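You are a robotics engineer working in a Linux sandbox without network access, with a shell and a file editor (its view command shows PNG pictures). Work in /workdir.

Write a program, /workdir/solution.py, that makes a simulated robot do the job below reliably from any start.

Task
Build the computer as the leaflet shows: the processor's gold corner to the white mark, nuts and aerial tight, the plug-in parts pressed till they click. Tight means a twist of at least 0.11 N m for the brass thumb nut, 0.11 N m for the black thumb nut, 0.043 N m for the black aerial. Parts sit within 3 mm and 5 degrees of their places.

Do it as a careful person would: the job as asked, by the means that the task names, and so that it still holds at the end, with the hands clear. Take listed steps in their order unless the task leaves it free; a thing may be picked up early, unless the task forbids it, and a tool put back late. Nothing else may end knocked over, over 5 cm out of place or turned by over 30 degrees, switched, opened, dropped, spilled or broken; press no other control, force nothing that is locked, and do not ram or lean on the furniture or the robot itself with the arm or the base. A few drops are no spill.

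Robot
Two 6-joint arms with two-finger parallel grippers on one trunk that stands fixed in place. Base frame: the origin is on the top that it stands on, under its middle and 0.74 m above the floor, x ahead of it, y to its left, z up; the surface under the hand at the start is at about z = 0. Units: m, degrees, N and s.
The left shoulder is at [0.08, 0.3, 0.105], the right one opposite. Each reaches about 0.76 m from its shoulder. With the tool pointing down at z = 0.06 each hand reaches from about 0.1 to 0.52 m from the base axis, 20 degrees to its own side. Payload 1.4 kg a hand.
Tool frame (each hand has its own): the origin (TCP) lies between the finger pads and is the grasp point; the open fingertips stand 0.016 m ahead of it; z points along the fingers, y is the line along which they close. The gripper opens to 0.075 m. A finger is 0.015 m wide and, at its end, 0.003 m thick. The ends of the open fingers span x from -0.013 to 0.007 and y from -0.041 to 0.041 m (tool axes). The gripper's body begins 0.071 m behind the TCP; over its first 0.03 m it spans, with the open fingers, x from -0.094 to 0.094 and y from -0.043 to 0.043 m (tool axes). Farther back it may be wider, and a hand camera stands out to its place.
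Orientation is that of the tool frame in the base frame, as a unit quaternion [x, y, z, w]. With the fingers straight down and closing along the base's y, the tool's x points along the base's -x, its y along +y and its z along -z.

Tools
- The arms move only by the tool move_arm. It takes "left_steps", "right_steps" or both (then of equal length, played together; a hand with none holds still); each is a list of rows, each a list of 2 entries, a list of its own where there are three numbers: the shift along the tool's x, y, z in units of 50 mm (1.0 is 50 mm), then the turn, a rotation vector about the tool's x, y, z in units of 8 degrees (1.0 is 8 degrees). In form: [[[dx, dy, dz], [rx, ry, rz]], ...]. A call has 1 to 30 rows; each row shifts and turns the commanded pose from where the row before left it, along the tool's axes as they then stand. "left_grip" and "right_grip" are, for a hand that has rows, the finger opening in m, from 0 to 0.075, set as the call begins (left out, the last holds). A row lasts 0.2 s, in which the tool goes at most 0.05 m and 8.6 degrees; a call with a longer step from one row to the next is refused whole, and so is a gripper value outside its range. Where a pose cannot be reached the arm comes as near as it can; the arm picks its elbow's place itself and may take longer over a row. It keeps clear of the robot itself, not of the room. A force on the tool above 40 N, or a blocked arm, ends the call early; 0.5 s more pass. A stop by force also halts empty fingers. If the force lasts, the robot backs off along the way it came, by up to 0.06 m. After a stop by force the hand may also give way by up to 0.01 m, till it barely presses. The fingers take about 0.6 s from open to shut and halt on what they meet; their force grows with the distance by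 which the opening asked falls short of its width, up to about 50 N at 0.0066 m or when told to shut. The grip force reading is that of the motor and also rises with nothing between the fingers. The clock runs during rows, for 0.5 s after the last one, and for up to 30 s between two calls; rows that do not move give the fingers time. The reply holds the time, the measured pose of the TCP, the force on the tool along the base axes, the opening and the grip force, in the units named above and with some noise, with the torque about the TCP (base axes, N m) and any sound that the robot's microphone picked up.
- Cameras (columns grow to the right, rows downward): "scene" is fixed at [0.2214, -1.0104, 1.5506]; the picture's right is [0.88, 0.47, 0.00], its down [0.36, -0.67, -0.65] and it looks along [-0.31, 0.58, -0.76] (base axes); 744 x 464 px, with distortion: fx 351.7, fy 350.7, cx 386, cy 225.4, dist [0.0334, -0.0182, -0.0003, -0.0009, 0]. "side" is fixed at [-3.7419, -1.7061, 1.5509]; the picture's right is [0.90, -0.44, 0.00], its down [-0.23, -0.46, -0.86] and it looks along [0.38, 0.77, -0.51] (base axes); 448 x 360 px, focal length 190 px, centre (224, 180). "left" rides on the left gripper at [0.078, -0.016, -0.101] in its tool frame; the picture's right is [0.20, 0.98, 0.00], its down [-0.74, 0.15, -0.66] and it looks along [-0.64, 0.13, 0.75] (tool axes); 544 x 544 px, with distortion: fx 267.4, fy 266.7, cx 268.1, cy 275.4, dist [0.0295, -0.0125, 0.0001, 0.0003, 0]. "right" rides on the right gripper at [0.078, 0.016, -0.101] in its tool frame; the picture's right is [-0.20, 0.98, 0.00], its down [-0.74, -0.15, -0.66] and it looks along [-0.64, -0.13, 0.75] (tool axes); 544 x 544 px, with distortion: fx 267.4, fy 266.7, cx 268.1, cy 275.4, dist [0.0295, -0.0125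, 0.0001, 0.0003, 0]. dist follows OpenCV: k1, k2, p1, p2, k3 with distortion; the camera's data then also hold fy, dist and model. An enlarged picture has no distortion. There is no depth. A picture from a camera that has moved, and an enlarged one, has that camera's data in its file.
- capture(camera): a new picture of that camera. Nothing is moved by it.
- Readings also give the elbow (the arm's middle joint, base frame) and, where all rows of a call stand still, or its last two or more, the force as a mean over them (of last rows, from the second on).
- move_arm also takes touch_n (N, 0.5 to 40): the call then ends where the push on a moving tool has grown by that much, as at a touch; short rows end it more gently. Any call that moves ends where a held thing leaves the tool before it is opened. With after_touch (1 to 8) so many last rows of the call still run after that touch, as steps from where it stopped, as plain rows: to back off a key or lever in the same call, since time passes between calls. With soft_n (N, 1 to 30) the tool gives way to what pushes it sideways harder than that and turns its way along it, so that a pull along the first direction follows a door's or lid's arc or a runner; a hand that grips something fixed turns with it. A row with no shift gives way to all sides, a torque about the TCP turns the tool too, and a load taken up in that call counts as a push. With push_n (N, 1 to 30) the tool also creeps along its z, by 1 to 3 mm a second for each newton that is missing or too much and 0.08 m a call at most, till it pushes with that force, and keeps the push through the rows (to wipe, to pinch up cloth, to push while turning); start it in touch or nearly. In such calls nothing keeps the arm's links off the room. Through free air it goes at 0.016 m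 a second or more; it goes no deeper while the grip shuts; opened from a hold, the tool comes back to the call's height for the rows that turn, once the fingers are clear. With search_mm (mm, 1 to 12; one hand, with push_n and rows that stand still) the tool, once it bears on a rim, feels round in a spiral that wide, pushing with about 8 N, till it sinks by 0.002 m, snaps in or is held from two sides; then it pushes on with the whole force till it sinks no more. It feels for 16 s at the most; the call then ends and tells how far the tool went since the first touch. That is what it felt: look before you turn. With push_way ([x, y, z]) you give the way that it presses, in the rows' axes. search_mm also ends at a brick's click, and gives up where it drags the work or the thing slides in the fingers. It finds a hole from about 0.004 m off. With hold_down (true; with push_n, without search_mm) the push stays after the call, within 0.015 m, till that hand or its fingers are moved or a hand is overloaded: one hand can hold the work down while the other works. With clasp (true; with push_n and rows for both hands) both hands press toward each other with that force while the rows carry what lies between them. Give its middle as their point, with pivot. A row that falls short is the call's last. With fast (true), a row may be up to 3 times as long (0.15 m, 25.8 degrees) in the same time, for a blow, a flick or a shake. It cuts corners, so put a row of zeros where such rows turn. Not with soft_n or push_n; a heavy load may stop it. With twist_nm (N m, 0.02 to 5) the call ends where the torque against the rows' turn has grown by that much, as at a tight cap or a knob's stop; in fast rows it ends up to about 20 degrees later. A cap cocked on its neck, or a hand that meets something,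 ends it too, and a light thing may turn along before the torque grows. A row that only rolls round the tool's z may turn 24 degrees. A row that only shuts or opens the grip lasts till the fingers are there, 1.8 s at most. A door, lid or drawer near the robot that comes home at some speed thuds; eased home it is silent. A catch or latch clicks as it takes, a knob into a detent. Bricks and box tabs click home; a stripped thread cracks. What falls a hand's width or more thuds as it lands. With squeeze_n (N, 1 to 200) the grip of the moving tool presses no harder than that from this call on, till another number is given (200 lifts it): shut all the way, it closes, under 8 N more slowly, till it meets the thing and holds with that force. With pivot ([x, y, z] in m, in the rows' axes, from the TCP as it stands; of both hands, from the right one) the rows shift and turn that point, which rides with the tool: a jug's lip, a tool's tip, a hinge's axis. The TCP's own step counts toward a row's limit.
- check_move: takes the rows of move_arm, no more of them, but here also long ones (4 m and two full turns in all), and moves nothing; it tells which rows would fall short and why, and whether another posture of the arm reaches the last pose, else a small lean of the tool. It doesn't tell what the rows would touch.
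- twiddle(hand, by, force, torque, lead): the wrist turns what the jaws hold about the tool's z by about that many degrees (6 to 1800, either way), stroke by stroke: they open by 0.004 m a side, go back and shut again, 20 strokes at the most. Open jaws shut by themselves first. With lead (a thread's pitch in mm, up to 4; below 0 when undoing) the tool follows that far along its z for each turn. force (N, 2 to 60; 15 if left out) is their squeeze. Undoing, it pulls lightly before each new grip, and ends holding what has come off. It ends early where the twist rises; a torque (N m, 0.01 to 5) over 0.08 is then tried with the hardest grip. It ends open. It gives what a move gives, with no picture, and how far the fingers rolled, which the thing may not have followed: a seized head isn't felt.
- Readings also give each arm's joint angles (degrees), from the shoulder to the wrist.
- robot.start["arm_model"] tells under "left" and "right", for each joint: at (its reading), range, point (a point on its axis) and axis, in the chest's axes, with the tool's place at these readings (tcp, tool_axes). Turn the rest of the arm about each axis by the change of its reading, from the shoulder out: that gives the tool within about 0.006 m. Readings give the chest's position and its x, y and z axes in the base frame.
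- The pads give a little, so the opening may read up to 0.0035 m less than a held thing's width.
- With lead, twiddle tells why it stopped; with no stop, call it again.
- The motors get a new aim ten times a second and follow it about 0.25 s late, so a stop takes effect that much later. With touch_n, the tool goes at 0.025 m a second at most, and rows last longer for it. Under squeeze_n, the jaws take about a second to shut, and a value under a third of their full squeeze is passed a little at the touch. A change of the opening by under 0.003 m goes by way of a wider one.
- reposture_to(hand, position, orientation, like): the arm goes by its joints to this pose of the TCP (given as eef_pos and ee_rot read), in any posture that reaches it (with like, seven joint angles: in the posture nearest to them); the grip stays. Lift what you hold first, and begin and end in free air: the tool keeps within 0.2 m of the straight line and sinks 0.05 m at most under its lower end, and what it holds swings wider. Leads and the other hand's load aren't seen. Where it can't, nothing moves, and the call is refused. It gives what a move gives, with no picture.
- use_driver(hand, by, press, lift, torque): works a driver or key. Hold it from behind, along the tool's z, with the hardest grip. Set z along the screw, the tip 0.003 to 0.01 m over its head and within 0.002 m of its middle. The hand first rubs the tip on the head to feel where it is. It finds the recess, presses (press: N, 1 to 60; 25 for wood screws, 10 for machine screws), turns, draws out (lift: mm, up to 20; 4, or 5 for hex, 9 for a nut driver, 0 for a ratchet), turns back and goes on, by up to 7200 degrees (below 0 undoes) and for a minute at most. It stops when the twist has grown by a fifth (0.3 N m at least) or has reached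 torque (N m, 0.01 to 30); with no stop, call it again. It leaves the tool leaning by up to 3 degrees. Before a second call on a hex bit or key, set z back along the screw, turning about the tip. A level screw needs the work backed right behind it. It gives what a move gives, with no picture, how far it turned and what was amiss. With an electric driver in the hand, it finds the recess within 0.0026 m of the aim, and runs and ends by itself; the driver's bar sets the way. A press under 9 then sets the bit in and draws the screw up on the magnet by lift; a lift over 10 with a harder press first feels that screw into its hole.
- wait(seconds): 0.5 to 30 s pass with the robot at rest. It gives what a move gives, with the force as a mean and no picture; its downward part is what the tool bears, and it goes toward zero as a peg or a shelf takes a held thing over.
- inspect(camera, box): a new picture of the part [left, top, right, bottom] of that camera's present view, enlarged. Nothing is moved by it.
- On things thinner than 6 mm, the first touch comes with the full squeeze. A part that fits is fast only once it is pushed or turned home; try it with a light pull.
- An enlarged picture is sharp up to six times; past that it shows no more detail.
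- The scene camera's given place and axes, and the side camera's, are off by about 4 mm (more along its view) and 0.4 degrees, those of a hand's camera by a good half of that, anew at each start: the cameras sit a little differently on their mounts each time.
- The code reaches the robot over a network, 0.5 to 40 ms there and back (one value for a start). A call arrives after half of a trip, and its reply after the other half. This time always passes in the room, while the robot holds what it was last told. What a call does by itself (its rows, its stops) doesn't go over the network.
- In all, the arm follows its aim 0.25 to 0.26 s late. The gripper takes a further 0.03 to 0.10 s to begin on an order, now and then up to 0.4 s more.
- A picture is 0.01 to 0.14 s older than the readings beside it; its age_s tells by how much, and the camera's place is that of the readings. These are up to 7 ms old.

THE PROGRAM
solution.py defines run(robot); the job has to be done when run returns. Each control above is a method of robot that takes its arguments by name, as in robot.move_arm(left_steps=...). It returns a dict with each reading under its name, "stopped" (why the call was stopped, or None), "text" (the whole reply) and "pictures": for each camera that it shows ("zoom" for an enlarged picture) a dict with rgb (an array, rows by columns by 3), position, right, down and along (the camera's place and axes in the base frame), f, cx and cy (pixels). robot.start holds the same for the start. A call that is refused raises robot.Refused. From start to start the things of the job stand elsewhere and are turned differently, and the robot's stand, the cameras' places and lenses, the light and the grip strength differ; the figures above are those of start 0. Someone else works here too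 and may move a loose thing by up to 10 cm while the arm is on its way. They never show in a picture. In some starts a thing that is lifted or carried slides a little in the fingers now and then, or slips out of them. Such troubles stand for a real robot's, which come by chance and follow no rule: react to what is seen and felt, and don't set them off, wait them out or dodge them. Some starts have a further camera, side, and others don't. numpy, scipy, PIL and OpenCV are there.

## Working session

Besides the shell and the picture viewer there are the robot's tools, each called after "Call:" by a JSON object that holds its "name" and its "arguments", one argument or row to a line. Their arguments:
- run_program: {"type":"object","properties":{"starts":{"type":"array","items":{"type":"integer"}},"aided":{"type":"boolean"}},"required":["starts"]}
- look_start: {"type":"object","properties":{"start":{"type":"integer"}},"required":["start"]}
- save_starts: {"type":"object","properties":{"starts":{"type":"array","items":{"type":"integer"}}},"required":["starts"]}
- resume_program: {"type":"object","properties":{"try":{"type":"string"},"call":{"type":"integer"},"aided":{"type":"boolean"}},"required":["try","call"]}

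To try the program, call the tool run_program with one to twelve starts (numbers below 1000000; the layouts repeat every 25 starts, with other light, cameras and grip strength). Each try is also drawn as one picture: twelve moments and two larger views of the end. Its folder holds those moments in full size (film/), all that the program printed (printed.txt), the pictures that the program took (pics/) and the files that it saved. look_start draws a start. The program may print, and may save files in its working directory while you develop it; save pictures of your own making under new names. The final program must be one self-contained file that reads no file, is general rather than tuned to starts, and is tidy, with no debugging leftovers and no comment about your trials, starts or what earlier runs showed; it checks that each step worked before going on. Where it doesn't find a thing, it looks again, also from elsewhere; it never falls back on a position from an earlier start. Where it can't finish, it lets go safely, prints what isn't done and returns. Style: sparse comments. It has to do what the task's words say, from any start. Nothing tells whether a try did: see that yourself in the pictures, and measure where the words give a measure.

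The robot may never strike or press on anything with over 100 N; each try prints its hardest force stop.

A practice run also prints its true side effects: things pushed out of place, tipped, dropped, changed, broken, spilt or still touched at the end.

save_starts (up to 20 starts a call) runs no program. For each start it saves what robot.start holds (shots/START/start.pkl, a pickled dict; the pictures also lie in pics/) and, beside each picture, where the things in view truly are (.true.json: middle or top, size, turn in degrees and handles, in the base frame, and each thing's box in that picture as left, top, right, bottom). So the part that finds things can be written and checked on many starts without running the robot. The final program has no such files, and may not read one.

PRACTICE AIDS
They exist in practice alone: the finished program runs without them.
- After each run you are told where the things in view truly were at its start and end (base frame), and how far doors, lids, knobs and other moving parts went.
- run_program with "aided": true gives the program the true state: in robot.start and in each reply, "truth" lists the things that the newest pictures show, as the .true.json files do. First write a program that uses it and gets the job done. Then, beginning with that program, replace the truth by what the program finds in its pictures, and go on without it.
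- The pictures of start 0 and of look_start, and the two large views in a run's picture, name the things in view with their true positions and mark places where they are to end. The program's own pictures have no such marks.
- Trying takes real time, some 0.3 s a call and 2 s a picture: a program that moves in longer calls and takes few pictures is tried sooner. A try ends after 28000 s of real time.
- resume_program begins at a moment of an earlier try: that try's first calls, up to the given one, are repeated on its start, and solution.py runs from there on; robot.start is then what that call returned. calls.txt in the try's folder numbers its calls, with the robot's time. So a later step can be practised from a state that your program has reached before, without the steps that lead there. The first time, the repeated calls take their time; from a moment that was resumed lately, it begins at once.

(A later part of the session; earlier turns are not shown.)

```bash
cd /workdir && ls && wc -l src/*.py && cat src/a_geo.py src/b_shape.py
```

```text
dev
pics
py
runs
shots
solution.py
src
src_bak_0310
start0
tmp
    99 src/a_geo.py
   200 src/b_shape.py
   160 src/c_things.py
   228 src/d_vision.py
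    92 src/d_vision2.py
   127 src/e_chain.py
   263 src/f_arm.py
   191 src/g_scene.py
   177 src/g_scene2.py
   211 src/h_work.py
   145 src/i_screw.py
    80 src/j_job.py
  1973 total
"""Builds the spare PC of the leaflet with two arms, guided by the hand cameras."""
import contextlib
import dataclasses
import functools
import itertools

import cv2
import numpy as np
from scipy.spatial.transform import Rotation

MM = 0.001
DEG = np.pi / 180
UP = np.array([0.0, 0.0, 1.0])
DOWN = np.diag([-1.0, 1.0, -1.0])
PINCH = np.array([0.0, 0.0, 0.008])
FINGERTIP = np.array([[-0.006, 0.0, 0.0155], [0.007, 0.0, 0.0155]])
QUARTER_TURNS = Rotation.create_group("O").as_matrix()


# ---------------------------------------------------------------- poses

def rot(vector):
    return cv2.Rodrigues(np.asarray(vector, float))[0]


def rotvec(matrix):
    return Rotation.from_matrix(matrix[:3, :3]).as_rotvec()


def pose(position=(0, 0, 0), rotation=None):
    result = np.eye(4)
    result[:3, 3] = position
    if rotation is not None:
        result[:3, :3] = rotation
    return result


def at(x=0.0, y=0.0, z=0.0, yaw=0.0):
    """A pose from millimetres and degrees."""
    return pose(np.array([x, y, z]) * MM, rot(UP * yaw * DEG))


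def raised(t, height):
    return at(z=height) @ t


def hand_pose(x, y, z, yaw, lean=0.0):
    """The tool with the middle of its fingertips at x, y, z, leaning its camera's side down."""
    return at(x, y, z, yaw) @ pose(rotation=rot([0, -lean * DEG, 0]) @ DOWN) @ pose(-PINCH)


def inv(t):
    return pose(-t[:3, :3].T @ t[:3, 3], t[:3, :3].T)


def apply(t, points):
    return np.asarray(points) @ t[:3, :3].T + t[:3, 3]


def nudged(t, twist):
    """The pose t, shifted and turned in its own axes."""
    return t @ pose(twist[:3], rot(twist[3:]))


def twist_between(a, b):
    step = inv(a) @ b
    return np.r_[step[:3, 3], rotvec(step)]


def yaw_of(t):
    return np.arctan2(-t[0, 1], t[1, 1]) / DEG


def wrap(angle, period=360.0):
    return (angle + period / 2) % period - period / 2


def unit(v):
    return v / np.maximum(np.linalg.norm(v, axis=-1, keepdims=True), 1e-12)


def ring(radius, count):
    return [(radius * np.cos(angle), radius * np.sin(angle)) for angle in np.arange(count) * 2 * np.pi / count]


def evenly(items, count):
    return items[((np.arange(count) + 0.5) * len(items) / count).astype(int)]


def spread(x, y, z, roll, pitch, yaw):
    """The information matrix of a pose known to so many millimetres and degrees."""
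    return np.diag(np.r_[np.array([x, y, z]) * MM, np.array([roll, pitch, yaw]) * DEG] ** -2.0)


def about(centre, place, info):
    """An information matrix that is given in the pose centre's axes, for a thing at place."""
    turn, shift = (inv(centre) @ place)[:3, :3], (inv(centre) @ place)[:3, 3]
    carried = np.block([[turn, np.cross(shift, turn.T).T], [np.zeros((3, 3)), turn]])
    return carried.T @ info @ carried


# ---------------------------------------------------------------- shapes

class Shape:
    """Edges and solids of a rigid thing, given in millimetres in its own frame; it repeats every period degrees of yaw."""

    def __init__(self, spacing, period=360):
        self.spacing, self.period = spacing, period
        self.points = np.zeros((0, 3))
        self.tangents = np.zeros((0, 3))
        self.radii = np.zeros(0)
        self.boxes = []
        self.rods = []
        self.paint = []
        self.tints = self.body = None

    def add(self, points, tangents, radii=0.0):
        self.points = np.vstack([self.points, points * MM])
        self.tangents = np.vstack([self.tangents, np.broadcast_to(unit(tangents), points.shape)])
        self.radii = np.r_[self.radii, np.broadcast_to(radii, len(points)) * MM]
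        return self

    def fractions(self, length):
        count = max(2, int(length / self.spacing + 0.37))
        return (np.arange(count) + 0.5) / count

    def line(self, a, b):
        a, b = np.array(a, float), np.array(b, float)
        return self.add(a + np.outer(self.fractions(np.linalg.norm(b - a)), b - a), b - a)

    def loop(self, corners):
        for a, b in zip(corners, corners[1:] + corners[:1]):
            self.line(a, b)
        return self

    def rect(self, x, y, dx, dy, z):
        return self.loop([(x + i * dx / 2, y + j * dy / 2, z) for i, j in ((-1, -1), (1, -1), (1, 1), (-1, 1))])

    def circle(self, x, y, radius, z):
        angle = 2 * np.pi * self.fractions(max(2 * np.pi * radius, 12 * self.spacing))
        c, s = np.cos(angle), np.sin(angle)
        return self.add(np.c_[x + radius * c, y + radius * s, z + 0 * c], np.c_[-s, c, 0 * c])

    def solid(self, x, y, dx, dy, z0, z1):
        self.boxes.append(np.array([[x - dx / 2, y - dy / 2, z0], [x + dx / 2, y + dy / 2, z1]]) * MM)
        return self

    def cage(self, x, y, dx, dy, z0, z1):
        self.rect(x, y, dx, dy, z0).rect(x, y, dx, dy, z1)
        if z1 - z0 > 3:
            for cx in (x - dx / 2, x + dx / 2):
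                for cy in (y - dy / 2, y + dy / 2):
                    self.line((cx, cy, z0), (cx, cy, z1))
        return self

    def box(self, *extent):
        return self.cage(*extent).solid(*extent)

    def well(self, x, y, dx, dy, wall, z0, z1):
        """Four walls round an opening of dx by dy."""
        self.cage(x, y, dx + 2 * wall, dy + 2 * wall, z0, z1).rect(x, y, dx, dy, z1)
        for side in (-0.5, 0.5):
            self.solid(x + side * (dx + wall), y, wall, dy + 2 * wall, z0, z1)
            self.solid(x, y + side * (dy + wall), dx + 2 * wall, wall, z0, z1)
        return self

    def flanks(self, x, y, r0, r1, z0, z1):
        part = self.fractions(z1 - z0)
        for side in (-1, 1):
            self.add(np.c_[x + 0 * part, y + 0 * part, z0 + (z1 - z0) * part], UP, side * (r0 + (r1 - r0) * part))
        self.rods.append(np.array([x, y, min(r0, r1), z0, z1]) * MM)
        return self

    def rod(self, x, y, radius, z0, z1):
        return self.flanks(x, y, radius, radius, z0, z1).circle(x, y, radius, z0).circle(x, y, radius, z1)

    def painted(self, colour, x, y, dx, dy, z):
        """A level patch that is warm in colour (yellow to red), plain or dark."""
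        grid = np.mgrid[-0.5:0.5:5j, -0.5:0.5:5j].reshape(2, -1).T * (dx, dy) + (x, y)
        self.paint.append((colour, np.c_[grid, np.full(len(grid), z)] * MM))
        return self

    def tinted(self, *tints):
        """Gives what there is of the shape so far its ranges of hue, saturation and brightness."""
        self.tints, self.body = tints, self.centre + 0.7 * (evenly(self.points, 8) - self.centre)
        return self

    @property
    def centre(self):
        return (self.points.min(0) + self.points.max(0)) / 2

    @property
    def radius(self):
        return np.linalg.norm(self.points - self.centre, axis=1).max()

    def corners(self):
        boxes = self.boxes + [np.array([[x - radius, y - radius, z0], [x + radius, y + radius, z1]]) for x, y, radius, z0, z1 in self.rods]
        return np.array([corner for box in boxes for corner in itertools.product(*box.T)])

    def lowest(self, place):
        return apply(place, self.corners)[:, 2].min()

    def grounded(self, place):
        return raised(place, -self.lowest(place) / MM)

    def rested(self, place):
        """A measured place, set flat on the table if it nearly is; a round shape is rolled till its y is level."""
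        if self.period == ROUND:
            place = place @ at(yaw=np.arctan2(place[2, 1], place[2, 0]) / DEG)
        up = place[2, :3]
        flat = place @ pose(self.centre, rot(np.cross(up.round(), up))) @ pose(-self.centre)
        lies_flat = np.abs(up).max() > np.cos(2 * DEG + 2 * MM / self.radius) and self.lowest(flat) < 4 * MM
        return self.grounded(flat) if lies_flat else place

    def foot(self, place):
        """The middle of the side that is down at a place."""
        return np.clip(self.centre * UP - place[2, :3].round(), self.corners.min(0) * [1, 1, 0], self.corners.max(0))

    def lookalikes(self):
        """The turns about the centre that leave the shape's extent as it is."""
        size = np.ptp(self.points, axis=0)
        return [pose(self.centre, turn) @ pose(-self.centre) for turn in QUARTER_TURNS if np.allclose(np.abs(turn) @ size, size, rtol=0.1)]

    def coincides(self, a, b):
        """Whether the shape is much the same at the poses a and b."""
        step = twist_between(a @ pose(self.centre), b @ at(yaw=self.twin(inv(a) @ b)) @ pose(self.centre))
        return np.linalg.norm(step / np.repeat([self.radius, 1], 3)) < 0.25

    def twin(self, place):
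        """The yaw that brings the shape nearest to the axes of the place's frame and leaves it as it looks."""
        return wrap(yaw_of(place), self.period) - yaw_of(place)

    def edges(self, eye):
        """Edge points as seen from eye, where the flanks of round things are outlines."""
        flat = (eye - self.points) * [1, 1, 0]
        toward = unit(flat)
        sine = np.clip(self.radii / np.maximum(np.linalg.norm(flat, axis=1), 1e-9), -1, 1)[:, None]
        return self.points + self.radii[:, None] * (toward * sine + np.cross(UP, toward) * np.sqrt(1 - sine ** 2))

    def hides(self, eye, points, margin):
        """Which points lie behind the solids, these being grown by margin."""
        ray = points - eye
        ray[np.abs(ray) < 1e-9] = 1e-9
        hidden = np.zeros(len(points), bool)
        for low, high in self.boxes:
            a, b = (low - margin - eye) / ray, (high + margin - eye) / ray
            hidden |= np.minimum(a, b).max(1).clip(0) < np.minimum(np.maximum(a, b).min(1), 1)
        length = (ray[:, :2] ** 2).sum(1)
        for x, y, radius, z0, z1 in self.rods:
            start = eye[:2] - (x, y)
            middle = -(ray[:, :2] @ start) / length
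            half = np.sqrt(np.maximum(middle ** 2 - (start @ start - (radius + margin) ** 2) / length, 0))
            a, b = (z0 - margin - eye[2]) / ray[:, 2], (z1 + margin - eye[2]) / ray[:, 2]
            hidden |= np.maximum(middle - half, np.minimum(a, b)).clip(0) < np.minimum(middle + half, np.maximum(a, b)).clip(None, 1)
        return hidden

    def distance(self, points):
        """How far the nearest of the points is from the solids."""
        nearest = 1.0
        for low, high in self.boxes:
            nearest = min(nearest, gap(np.maximum(low - points, points - high)))
        for x, y, radius, z0, z1 in self.rods:
            aside = np.hypot(points[:, 0] - x, points[:, 1] - y) - radius
            nearest = min(nearest, gap(np.c_[aside, np.maximum(z0 - points[:, 2], points[:, 2] - z1)]))
        return nearest


def gap(outside):
    return float((np.linalg.norm(outside.clip(0), axis=1) + outside.max(1).clip(None, 0)).min())


class Thing:
    """A rigid thing that rests on its base: another thing, a hand, or with None the table."""

    def __init__(self, name, shape, height=0.0, weight=0.0, base=None, local=None):
        self.name, self.shape, self.height, self.weight = name, shape, height, weight
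        self.base, self.local = base, local

    @property
    def place(self):
        if self.base is None:
            return self.local
        return None if self.base.place is None else self.base.place @ self.local

    def put(self, place, base=None):
        self.base, self.local = base, place if base is None else inv(base.place) @ place


def clearance(points, things):
    """The gap in millimetres between the points and the things, up to 30."""
    nearest = 30 * MM
    for thing in things:
        local = apply(inv(thing.place), points)
        low, high = thing.shape.points.min(0), thing.shape.points.max(0)
        local = local[np.all((local > low - abs(nearest)) & (local < high + abs(nearest)), axis=1)]
        if len(local):
            nearest = min(nearest, thing.shape.distance(local))
    return nearest / MM
```

```bash
cd /workdir && cat src/c_things.py src/d_vision.py src/d_vision2.py
```

```text
# ---------------------------------------------------------------- the things

def finger_shape(opening):
    """The outline of the fingers as their own camera sees it, in the tool frame."""
    shape = Shape(1.5)
    for side in (-1, 1):
        for chain in (((6.8, 2.67, 15.25), (7.33, 7.32, -13), (8.4, 19.44, -45)),
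                      ((6.8, 0.25, 15.25), (-5.96, 0.25, 14.9), (-26.74, 0.25, -13), (-43.1, 1.73, -30))):
            corners = [(x, side * (opening / MM / 2 + y), z) for x, y, z in chain]
            for a, b in zip(corners, corners[1:]):
                shape.line(a, b)
    return shape


def finger_blocks(opening):
    """Convex pieces of both fingers, each as its eight corners in the tool frame."""
    sections = ((15.5, -6, 7, 2.8), (-13, -27, 7.5, 7.5), (-45, -58, 9, 20), (-70, -82, 10, 30))
    rings = [[np.array([(x, side * (opening / MM / 2 + y), z) for x in (back, front) for y in (0, thick)]) * MM
              for z, back, front, thick in sections] for side in (-1, 1)]
    return [np.vstack(pair) for ring in rings for pair in zip(ring, ring[1:])]


@functools.lru_cache
def hand_points(opening):
    """Points all over the hand and its camera, in the tool frame."""
    def fill(corners, counts):
        weights = [np.c_[1 - part, part] for part in map(lambda n: np.linspace(0, 1, n), counts)]
        return np.einsum("ai,bj,ck,ijkd->abcd", *weights, corners.reshape(2, 2, 2, 3)).reshape(-1, 3)

    points = [fill(block, (10, 7, 2)) for block in finger_blocks(opening)]
    for xs, ys, zs in (((-45, 12), (-45, 45), (-71, -100)), ((-90, -45), (-30, 30), (-71, -130)),
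                       ((72, 100), (-30, 30), (-97, -125))):
        points.append(fill(np.array([(x, y, z) for x in xs for y in ys for z in zs]) * MM, (7, 9, 3)))
    return np.vstack(points)


ROUND = 15
BOARD_HOLES = ((-77, 77), (77, -77), (77, 77), (-60, -77))
RED, ORANGE, GOLD = ((-12, 0.55, 0), (13, 1, 9)), ((12, 0.6, 0), (29, 1, 9)), ((36, 0.5, 0), (75, 1, 9))
GREEN, GREY, BLACK = ((95, 0.3, 0), (165, 1, 9)), ((-30, 0, 0), (330, 0.14, 9)), ((-30, 0, 0), (330, 0.45, 0.55))


def fixture_shape():
    """The robot's own pole and the feet of its arms."""
    shape = Shape(20).rod(0, 0, 52, 0, 500)
    for y in (-300, 300):
        shape.rod(60, y, 50, 0, 145).box(20, y, 100, 180, 0, 55)
    return shape


def rest_shape():
    """What the main board lies on, in the board's frame."""
    return Shape(3).box(0, 0, 140, 140, -23.6, -17.6).box(0, -45, 140, 10, -17.6, -2).box(0, 45, 140, 10, -17.6, -2)


def block_shape():
    """What the processor lies on, in the processor's frame."""
    return Shape(3).box(0, 0, 56, 56, -16, -2)


def frame_shape():
    shape = Shape(3).rect(0, 0, 199.5, 299.5, -0.4).solid(0, 0, 199, 299, -8, -0.6).painted("plain", 0, 50, 100, 100, 0)
    for x in (-80, -42):
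        shape.well(x, -98, 13.1, 73.5, 1.5, 0, 23.7)
    shape.well(42, -98, 98.2, 58.2, 1.9, 0, 11.5)
    shape.spacing = 1.5
    for (x, y), top in zip(BOARD_HOLES, (23, 23, 15, 15)):
        shape.flanks(x, y + 55, 4.2, 4.2, 0, 9.5).flanks(x, y + 55, 1.95, 1.95, 10, top)
    return shape


def board_shape():
    shape = Shape(2.5).rect(0, 0, 170, 170, 0).solid(0, 0, 170, 170, -1.6, 0).tinted(GREEN)
    for x, y in BOARD_HOLES:
        shape.circle(x, y, 2.65, 0)
    for x, y, dx, dy in ((-40, 71, 12, 12), (-18, 71, 14, 8), (-50, -12, 10, 10), (30, -12, 16, 8), (0, -73, 40, 8)):
        shape.rect(x, y, dx + 0.5, dy + 0.5, 0.6)
    shape.loop([(-34.1, 62.3, 0), (-19.7, 62.3, 0), (-34.1, 47.9, 0)])
    shape.box(0, 28, 43.7, 43.7, 0, 5.4).rect(0, 28, 32.3, 32.3, 5.5).painted("warm", 0, 28, 26, 26, 5.5)
    for x in (-43, 43):
        shape.rod(x, 28, 3.4, 0, 36.8).flanks(x, 28, 1.85, 1.85, 37, 52)
    for y in (-30, -55):
        shape.box(4, y, 139.7, 8.4, 0, 6)
    shape.box(-76, 8, 8.3, 46.8, 0, 9).box(72, 16, 23.4, 61.7, 0, 23.5).box(72, 30, 11.3, 18.7, 23.5, 32.8)
    for k in range(5):
        shape.circle(4 + 9 * k, 74.1, 2.75, 7.6)
    return shape.flanks(72, -2, 2.85, 2.85, 28, 34)


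def processor_shape():
    shape = Shape(1.2).rect(0, 0, 38, 38, 0.1).solid(0, 0, 38, 38, 0, 0.1).rect(0, 0, 35.7, 35.7, 3.3).solid(0, 0, 35.7, 35.7, 0, 3.3)
    shape.spacing = 0.6
    shape.tinted(GREY, GREEN).loop([(-2.9, 17.65, 3.8), (-17.65, 2.9, 3.8), (-17.65, 17.65, 3.8)])
    return shape.painted("warm", -13.5, 13.5, 5, 5, 4).painted("plain", 5, -5, 20, 20, 4)


def sink_shape():
    shape = Shape(1.5, 180).box(0, 0, 56, 56, 3.4, 32).solid(0, 0, 40, 40, 0, 3).tinted(GREY).painted("plain", 0, 0, 50, 50, 32)
    for x in (-1, 1):
        shape.rect(x * 40.45, 0, 24.9, 21.4, 32).solid(x * 40.45, 0, 24.9, 21.4, 28, 32).circle(x * 43, 0, 2.95, 32)
        for y in (-1, 1):
            shape.flanks(x * 23.5, y * 23.5, 1.65, 1.65, 33, 38)
    return shape


def fan_shape():
    shape = Shape(1.5, 90).box(0, 0, 55.9, 55.9, 0.4, 15).circle(0, 0, 26.1, 15).circle(0, 0, 10.4, 15)
    for x, y, z in itertools.product((-23.4, 23.4), (-23.4, 23.4), (0.4, 15)):
        shape.circle(x, y, 2.1, z)
    return shape.tinted(GREY).painted("plain", 0, 0, 50, 50, 15)


def supply_shape():
    shape = Shape(2).box(0, 0, 94.1, 54.1, 0, 43.8).tinted(BLACK).rect(-26.1, 0, 28.7, 41.8, 45).circle(19.2, 0, 20.6, 45)
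    return shape.painted("warm", -26, 0, 22, 34, 45).painted("plain", 20, 0, 40, 40, 45)


def nut_shape(tint):
    shape = Shape(0.8, ROUND).rod(0, 0, 10.6, 5.1, 15).tinted(tint).circle(0, 0, 2.25, 15).rod(0, 0, 6, 0, 5.1).circle(0, 0, 2.25, 0)
    return shape.painted("warm" if tint is GOLD else "dark", 0, 0, 12, 12, 15)


def stand_shape():
    shape = Shape(2.5).rect(0, 0, 169.7, 169.7, 7.3).solid(0, 0, 169.7, 169.7, 0, 7.3).painted("warm", -79, 0, 5, 156, 8)
    for y in (66, 30):
        shape.well(0, y, 134.5, 8.2, 3.75, 8, 26)
    for x in (24, 66):
        shape.well(x, -38, 11.6, 72, 3.7, 8, 24)
    return shape.well(-64, -12, 6.4, 13.8, 3.65, 8, 16).well(-16, -38, 2.8, 42, 3.7, 8, 18.5)


def memory_shape():
    shape = Shape(2.5, 180).box(0, 0, 126.9, 6.95, 7.5, 34).tinted(RED).box(0, 0, 133, 1.7, 0, 31)
    shape.spacing = 0.25
    for side, (x, z) in itertools.product((-1, 1), ((63.5, 31), (66.5, 31), (66.5, 0))):
        shape.line((side * x, -0.6, z), (side * x, 0.6, z))
    return shape


def disk_shape():
    shape = Shape(2).box(0, 0, 9.6, 70, 0, 100).tinted(GREY).line((-4.8, -27, 70.7), (-4.8, 27, 70.7))
    return shape.loop([(-4.8, -27, 40.9), (-4.8, 27, 40.9), (-4.8, 27, 90.8), (-4.8, -27, 90.8)])


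def card_shape():
    shape = Shape(2).box(0, -1.4, 1.6, 93.1, 11.3, 62).tinted(GREEN).box(0, 0, 1.6, 40, 0, 11.3)
    return shape.box(-4.8, -2.45, 8, 34.3, 28.1, 59.8).box(-7.25, 36, 12.9, 19.8, 23, 39.8).box(-7.25, 36, 12.9, 19.8, 41, 58.7)


def stick_shape():
    return Shape(1, 180).box(0, 0, 7.75, 17.55, 12.1, 51.5).tinted(ORANGE).box(0, 0, 4.5, 12, 0, 12.1)


def aerial_shape():
    shape = Shape(1.5, ROUND).rod(0, 0, 7.2, 0.6, 18.6)
    for k in range(4):
        shape.flanks(0, 0, 6.55 - 0.71 * k, 5.84 - 0.71 * k, 18 + 19.25 * k, 37.25 + 19.25 * k)
    return shape.circle(0, 0, 3, 99).tinted(BLACK)


# ---------------------------------------------------------------- vision

NOISE = 1.5
SCATTER = np.vstack([np.zeros(6), np.random.default_rng(0).normal(size=(199, 6))])


class View:
    """One picture, freed of distortion, with the camera's pose."""

    def __init__(self, picture, camera):
        self.camera, self.arm, self.joints = camera, None, None
        self.focal = np.array([picture["f"], picture.get("fy", picture["f"])], float)
        self.centre = np.array([picture["cx"], picture["cy"]], float)
        self.rgb = np.ascontiguousarray(picture["rgb"])
        if "dist" in picture:
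            matrix = np.array([[self.focal[0], 0, self.centre[0]], [0, self.focal[1], self.centre[1]], [0, 0, 1]])
            maps = cv2.initUndistortRectifyMap(matrix, np.asarray(picture["dist"], float), None, matrix,
                                               self.rgb.shape[1::-1], cv2.CV_32FC1)
            self.rgb = cv2.remap(self.rgb, *maps, cv2.INTER_CUBIC, borderMode=cv2.BORDER_REPLICATE)
        self.image = cv2.GaussianBlur(self.rgb.astype(np.float32), (0, 0), 0.7)
        self.clear = np.zeros(self.rgb.shape[:2], np.uint8)
        self.clear[4:-4, 4:-4] = 1

    def mask_hand(self, mount, opening):
        hand = np.zeros_like(self.clear)
        for block in finger_blocks(opening):
            cv2.fillConvexPoly(hand, cv2.convexHull(self.pixels(apply(inv(mount), block)).astype(np.int32)), 1)
        hand[max(0, int(self.centre[1] + 0.36 * self.focal[1])):] = 1
        size = 2 * int(3 + self.focal[0] / 200) + 1
        self.clear[cv2.dilate(hand, cv2.getStructuringElement(cv2.MORPH_ELLIPSE, (size, size))) > 0] = 0

    def pixels(self, local):
        return local[..., :2] / np.maximum(local[..., 2:], 0.005) * self.focal + self.centre

    def project(self, points):
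        return self.pixels(apply(inv(self.camera), points))

    def shows(self, pixels):
        x = np.clip(pixels[..., 0], 0, self.clear.shape[1] - 1).astype(int)
        y = np.clip(pixels[..., 1], 0, self.clear.shape[0] - 1).astype(int)
        return self.clear[y, x] > 0

    def outline(self, shape, place, others=()):
        """The shape's edge points that are in sight, with their tangents, in its own frame."""
        eye = (inv(place) @ self.camera)[:3, 3]
        points = shape.edges(eye)
        keep = np.flatnonzero(self.shows(self.project(apply(place, points))))
        keep = keep[~shape.hides(eye, points[keep], -0.04 * MM)]
        for other in others:
            into = inv(other.place) @ place
            keep = keep[~other.shape.hides(apply(into, eye), apply(into, points[keep]), 0.4 * MM)]
        return points[keep], shape.tangents[keep]

    def detail(self, shape, place, others):
        """How wholly and how steeply the view shows a thing, from 0 to 1."""
        eye = (inv(place) @ self.camera)[:3, 3]
        facing = np.sum(~shape.hides(eye, shape.edges(eye), -0.04 * MM))
        return (len(self.outline(shape, place, others)[0]) / max(facing, 1)) ** 2 * unit(eye)[2]

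    def normals(self, place, points, tangents):
        pixels = self.project(apply(place, points))
        along = unit(self.project(apply(place, points + tangents * 1e-4)) - pixels)
        return pixels, along[:, ::-1] * [-1, 1]

    def steps(self, pixels, normals, reach, count=6):
        """The strongest steps in colour along each normal: their offsets and weights."""
        offsets = np.arange(-reach - 2, reach + 3)
        grid = pixels[:, None] + offsets[:, None] * normals[:, None]
        along = (normals[:, ::-1] * [-1, 1])[:, None]
        profile = sum(cv2.remap(self.image, (grid + k * along).astype(np.float32), None, cv2.INTER_LINEAR,
                                borderMode=cv2.BORDER_REPLICATE) for k in (-3, -1.5, 0, 1.5, 3)) / 5
        slope = np.linalg.norm(profile[:, 2:] - profile[:, :-2], axis=2)
        before, here, after = slope[:, :-2], slope[:, 1:-1], slope[:, 2:]
        contrast = here / (6 + 0.05 * profile[:, 2:-2].mean(2))
        weight = np.where((here > before) & (here >= after), np.clip(contrast - 0.6, 0, None), 0)
        weight = weight / (weight + 1) * here / (cv2.dilate(here, np.ones((1, 7))) + 1e-6)
        where = offsets[2:-2] + 0.5 * (before - after) / np.minimum(before + after - 2 * here, -1e-6)
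        best = np.argsort(-weight, axis=1)[:, :count]
        weight = np.take_along_axis(weight, best, 1)
        return np.where(weight > 0, np.take_along_axis(where, best, 1), 0), weight

    def jacobian(self, place, points, normals):
        """How the edge points move along their normals as the thing is nudged."""
        into = inv(self.camera) @ place
        local = apply(into, points)
        flat = normals * self.focal / local[:, 2:]
        pull = np.c_[flat, -(flat * local[:, :2]).sum(1) / local[:, 2]] @ into[:3, :3]
        return np.c_[pull, np.cross(points, pull)]


class Fit:
    """A fitted pose with its information matrix; of count edge points, share were found, merit more than by chance."""

    def __init__(self, place, info=np.zeros((6, 6)), count=0, share=0.0, merit=0.0):
        self.place, self.info, self.count, self.share, self.merit, self.view = place, info, count, share, merit, None


def match(offsets, weights, moved, width):
    """Each edge point's likely offset among its candidates, and the trust in it."""
    likely = weights * np.exp(-0.5 * ((offsets - moved[..., None]) / width[:, None]).astype(np.float32).clip(-8, 8) ** 2)
    total = likely.sum(-1)
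    return (likely * offsets).sum(-1) / (total + 1e-12), total / (total + 0.15)


def anneal(edges, prior, back, twists, shrinks):
    """Draws each of the twists toward the edges under ever narrower gates; returns them, the best first."""
    offsets, weights, jacobian, span = edges
    for shrink in shrinks:
        aim, trust = match(offsets, weights, twists @ jacobian.T, np.maximum(span * shrink, 0.8))
        weighted = jacobian.T * trust[:, None] / NOISE ** 2
        twists = np.linalg.solve(weighted @ jacobian + prior, weighted @ aim[..., None] + (prior @ back)[:, None])[..., 0]
    cost = ((twists - back) @ prior * (twists - back)).sum(1)
    return twists[np.argsort(cost / 250 - trust.mean(1))]


def fit_edges(views, shape, place, prior, reach, others=(), anchor=None):
    """Moves a shape from place onto the edges in the views, looking up to reach (mm) aside."""
    anchor = place if anchor is None else anchor
    for scale in (1.0, 0.3, 0.0):
        parts = []
        for view in views:
            points, tangents = view.outline(shape, place, others)
            if len(points) > 3:
                pixels, normals = view.normals(place, points, tangents)
                depth = np.median(apply(inv(view.camera) @ place, points)[:, 2])
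                span = float(np.clip(scale * reach * MM * view.focal[0] / depth, 2.5, 60))
                parts.append((*view.steps(pixels, normals, int(span) + 2), view.jacobian(place, points, normals),
                              np.full(len(points), span)))
        if not parts:
            return Fit(place)
        edges = offsets, weights, jacobian, span = [np.concatenate(part) for part in zip(*parts)]
        back, twists = twist_between(place, anchor), np.zeros((1, 6))
        if scale:
            scaled = jacobian / span[:, None]
            twists = SCATTER[:int(200 * scale)] @ np.linalg.inv(np.linalg.cholesky(prior + 9 * scaled.T @ scaled / len(span)))
            some = [part[::1 + len(span) // 150] for part in edges]
            twists = anneal(some, prior, back, twists, (0.2, 0.15, 0.1))[:16]
        twist = anneal(edges, prior, back, twists, (0.1, 0.07, 0.05, 0.04, 0.03))[0]
        place = nudged(place, twist)
    trust = match(offsets, weights, jacobian @ twist + np.array([[0], [-3.2], [3.2]]), np.full(len(span), 0.8))[1]
    found = np.mean(trust > 0.4, axis=1)
    return Fit(place, (jacobian.T * trust[0]) @ jacobian / NOISE ** 2, len(span), found[0], found[0] - 0.4 * (found[1] + found[2]))


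def is_warm(colours):
    return colours[..., 0] > 1.3 * colours[..., 2] + 4


def colour_share(view, shape, place):
    """How much of the shape's worst patch has the colour that it should."""
    worst = 1.0
    for colour, points in shape.paint:
        pixels = view.project(apply(place, points))
        pixels = pixels[view.shows(pixels) & ~shape.hides((inv(place) @ view.camera)[:3, 3], points, -0.1 * MM)].astype(int)
        seen = view.image[pixels[:, 1], pixels[:, 0]]
        bright = is_warm(seen) | (seen[:, 0] > 215)
        if len(seen):
            worst = min(worst, {"warm": bright, "plain": ~is_warm(seen), "dark": ~bright}[colour].mean())
    return worst


def evidence(views, height, corner, cell, size):
    """Maps of a level plane: the strength of edges in eight directions, then the warm colour."""
    maps = np.zeros((9, *size), np.float32)
    for view in views:
        into, drop = inv(view.camera), view.camera[2, 3] - height
        plane = np.c_[into[:3, 1] * cell / 2, into[:3, 0] * cell / 2, apply(into, np.r_[corner - cell / 4, height])]
        warp = np.array([[view.focal[0], 0, view.centre[0]], [0, view.focal[1], view.centre[1]], [0, 0, 1]]) @ plane
        blurred = cv2.GaussianBlur(view.image, (0, 0), 0.2 * cell * view.focal[0] / max(drop, 0.05))
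        flat = cv2.warpPerspective(np.dstack([blurred, view.clear.astype(np.float32)]), warp, (2 * size[1], 2 * size[0]),
                                   flags=cv2.INTER_LINEAR | cv2.WARP_INVERSE_MAP)
        flat = cv2.resize(flat, size[::-1], interpolation=cv2.INTER_AREA)
        x, y = np.ogrid[:size[0], :size[1]]
        x, y = corner[0] + x * cell - view.camera[0, 3], corner[1] + y * cell - view.camera[1, 3]
        steep = (np.hypot(x, y) < 1.8 * drop) & (x * view.camera[0, 2] + y * view.camera[1, 2] > drop * view.camera[2, 2])
        usable = cv2.erode(((flat[..., 3] > 0.99) & steep).astype(np.uint8), None)
        dx, dy = (cv2.Sobel(flat[..., :3], -1, *order, scale=0.25) for order in ((0, 1), (1, 0)))
        xx, yy, xy = (dx * dx).sum(2), (dy * dy).sum(2), (dx * dy).sum(2)
        strength = usable * np.clip(np.sqrt(xx + yy) / (6 + 0.05 * flat[..., :3].mean(2)) - 0.5, 0, 1) / (xx + yy + 1e-6)
        for k in range(8):
            facing = (yy - xx) * np.cos(k * np.pi / 4) - 2 * xy * np.sin(k * np.pi / 4)
            maps[k] = np.maximum(maps[k], strength * (1.6 * facing - 0.5 * (xx + yy)))
        maps[8] = np.maximum(maps[8], usable * is_warm(flat))
    maps = np.array([cv2.dilate(layer, None) * 0.7 + layer * 0.3 for layer in maps.clip(0, 1)])
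    maps[:8] -= 0.7 * cv2.blur(maps[:8].mean(0), (15, 15))
    return maps


def candidates(views, shape, height, area, count, taken):
    """Upright poses in the area at which the shape agrees best with the views, and their grain in millimetres."""
    radius = np.linalg.norm(shape.points[:, :2], axis=1).max()
    cell = max(radius / 25, 1.2 * MM)
    keep = np.flatnonzero((np.abs(shape.tangents[:, 2]) < 0.1) & ~shape.hides(9 * UP, shape.points, -0.01 * MM))
    keep = keep[np.unique(np.round(shape.points[keep] / cell / 2.5), axis=0, return_index=True)[1]]
    warm = np.vstack([np.zeros((0, 3))] + [patch[::3] for colour, patch in shape.paint if colour == "warm"])
    points = np.vstack([shape.points[keep], warm])
    angles = np.arctan2(shape.tangents[keep, 1], shape.tangents[keep, 0]) / DEG
    levels = np.round(points[:, 2] / cell)
    common = sorted(set(levels), key=lambda level: -np.sum(levels == level))[:2]
    chosen = np.flatnonzero(np.isin(levels, common))
    chosen = evenly(chosen, min(len(chosen), 100))
    rim = int(radius / cell) + 2
    corner, inner = area[0] - rim * cell, np.ceil((area[1] - area[0]) / cell).astype(int)
    maps = {level: evidence(views, height + points[levels == level, 2].mean(), corner, cell, tuple(inner + 2 * rim))
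            for level in common}
    free = np.ones(inner, np.float32)
    for thing in taken:
        cells = (apply(thing.place, thing.shape.points)[:, :2] - area[0]) / cell
        cv2.fillConvexPoly(free, cv2.convexHull(cells[:, ::-1].astype(np.int32)), 0)
    peaks = []
    for yaw in range(0, 360 if radius > 15 * MM else 1, 5):
        cells = np.round(points @ rot(UP * yaw * DEG).T / cell).astype(int) + rim
        ways = np.r_[np.round((angles + yaw) / 22.5) % 8, np.full(len(warm), 8)].astype(int)
        score = np.zeros(inner, np.float32)
        for (i, j, _), way, level in zip(cells[chosen], ways[chosen], levels[chosen]):
            score += maps[level][way, i:i + inner[0], j:j + inner[1]]
        score *= free
        for _ in range(count):
            i, j = np.unravel_index(score.argmax(), score.shape)
            peaks.append((score[i, j], area[0] + np.array([i, j]) * cell, yaw))
            score[max(i - 5, 0):i + 6, max(j - 5, 0):j + 6] = 0
    best = []
    for _, spot, yaw in sorted(peaks, key=lambda peak: -peak[0]):
        if len(best) < count and all(np.linalg.norm(spot - other) > 4 * cell or abs(wrap(yaw - angle)) > 20 for other, angle in best):
            best.append((spot, yaw))
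    return [at(*spot / MM, height / MM, yaw) for spot, yaw in best], cell / MM


def clues(view, tints, known):
    """Each pixel's distance from edges in eight directions that no known thing accounts for, then from the tints."""
    dx, dy = (cv2.Sobel(view.image, -1, *order, scale=0.25) for order in ((1, 0), (0, 1)))
    xx, yy, xy = (dx * dx).sum(2), (dy * dy).sum(2), (dx * dy).sum(2)
    strength, angle = 100 * np.sqrt(xx + yy) / (6 + 0.05 * view.image.mean(2)), np.arctan2(2 * xy, xx - yy) / 2
    edges = view.clear & cv2.Canny(np.int16(strength * np.cos(angle)), np.int16(strength * np.sin(angle)), 80, 130, L2gradient=True)
    layers = [edges & (np.abs(wrap(angle / DEG - 22.5 * k, 180)) < 20) for k in range(8)]
    explained = np.zeros((8, *edges.shape), np.uint8)
    for thing in known:
        pixels, normals = view.normals(thing.place, *view.outline(thing.shape, thing.place))
        explained[np.int32(np.arctan2(*normals.T[::-1]) * 8 / np.pi + 8.5) % 8, *np.int32(pixels).T[::-1]] = 1
    layers = [layer > cv2.dilate(mask, np.ones((5, 5))) for layer, mask in zip(layers, explained)]
    colours = cv2.cvtColor(view.image / np.median(view.image.max(2)[view.clear > 0]), cv2.COLOR_RGB2HSV)
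    colours[..., 0] = (colours[..., 0] + 30) % 360 - 30
    layers.append(cv2.medianBlur(view.clear & np.max([cv2.inRange(colours, *tint) for tint in tints], 0), 5) > 0)
    return np.array([cv2.distanceTransform(np.uint8(~layer), cv2.DIST_L2, 3) for layer in layers])


class Hunt:
    """The search for a thing that may lie in any way, in several views at once."""

    def __init__(self, views, shape, known):
        self.views, self.shape, self.random = views, shape, np.random.default_rng(0)
        self.clues = [clues(view, shape.tints, known) for view in views]
        self.sides = unit(self.random.normal(size=(200, 3))).astype(np.float32)
        points, tangents = [], []
        for eye in shape.centre + 0.25 * self.sides:
            edges = shape.edges(eye)
            hidden = shape.hides(eye, edges, -0.04 * MM)
            keep = evenly(np.flatnonzero(hidden == hidden.min()), 48)
            points.append(np.vstack([edges[keep], shape.body]) - shape.centre)
            tangents.append(np.vstack([shape.tangents[keep], 0 * shape.body]))
        self.points, self.tangents = (np.float32(part).transpose(0, 2, 1) for part in (points, tangents))

    def nearness(self, index, local, layers, tolerance):
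        view, maps = self.views[index], self.clues[index]
        scale = np.float32(view.focal[0]) / np.maximum(local[:, 2], np.float32(0.02))
        x, y = (np.int32(local[:, k] * scale + np.float32(view.centre[k] + 0.5)).clip(0, len(view.clear) - 1) for k in (0, 1))
        return np.maximum(1 - maps[layers, y, x] / (scale * np.float32(tolerance) + 1), 0)

    def score(self, turns, centres, tolerance, stride=1):
        total = 0
        for index, view in enumerate(self.views):
            into, middle = np.float32(view.camera[:3, :3].T @ turns), np.float32(apply(inv(view.camera), centres))
            side = (np.einsum("pi,pij->pj", middle, into) @ self.sides.T).argmin(1)
            local, along = into @ self.points[..., ::stride][side] + middle[..., None], into @ self.tangents[..., ::stride][side]
            dx, dy = (along[:, k] * local[:, 2] - along[:, 2] * local[:, k] for k in (0, 1))
            layers = np.int32(np.arctan2(dx, -dy) * np.float32(8 / np.pi) + np.float32(8.5)) & 7
            layers[:, 48 // stride:] = 8
            near = self.nearness(index, local, layers, tolerance)
            total += near[:, :48 // stride].mean(1) * (1 + near[:, 48 // stride:].mean(1))
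        return total / len(self.views) / 2

    def guesses(self, point, count):
        """Random poses round a point, at places that have the right colour."""
        radius = self.shape.radius
        centres = self.random.uniform((-0.2, -0.2, 0), (0.2, 0.2, 1), (10 * count, 3))
        centres = np.c_[centres[:, :2] + point[:2], centres[:, 2] ** 2 * (0.07 + radius / 2)]
        colour = sum(self.nearness(index, apply(inv(view.camera), centres), 8, radius / 2) for index, view in enumerate(self.views))
        weights = colour ** 5 + 1e-9
        centres = self.random.choice(centres, count, p=weights / weights.sum())
        turns = Rotation.random(count, self.random).as_matrix()
        lowest = (turns[:, 2] @ (evenly(self.shape.points, 40) - self.shape.centre).T).min(1) + centres[:, 2]
        return turns[lowest > -radius / 5], centres[lowest > -radius / 5]

    def poses(self, point, count):
        """The poses round a point that agree best with the views, climbing from many guesses."""
        radius, found = self.shape.radius, []
        for _ in range(30):
            turns, centres = self.guesses(point, 20000)
            best = np.argsort(-self.score(turns, centres, radius / 5, 2))[:80]
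            found.append((turns[best], centres[best]))
        turns, centres = map(np.concatenate, zip(*found))
        for share, kept in zip(np.geomspace(0.2, 0.03, 10), np.geomspace(1500, 100, 10).astype(int)):
            tolerance = share * radius + 0.7 * MM
            scores = self.score(turns, centres, tolerance)
            for _ in range(30):
                steps = self.random.normal(size=(len(turns), 6)) * self.random.random((len(turns), 6)) ** 2 * share
                tried = Rotation.from_rotvec(2 * steps[:, 3:]).as_matrix() @ turns, centres + steps[:, :3] * radius
                score = self.score(*tried, tolerance)
                better = score > scores
                turns[better], centres[better], scores[better] = tried[0][better], tried[1][better], score[better]
            best = np.argsort(-scores)[:kept]
            turns, centres = turns[best], centres[best]
        places = []
        for centre, turn in zip(centres, turns):
            place = pose(centre, turn) @ pose(-self.shape.centre)
            if len(places) < count and not any(self.shape.coincides(place, other) for other in places):
                places.append(place)
        return places
```

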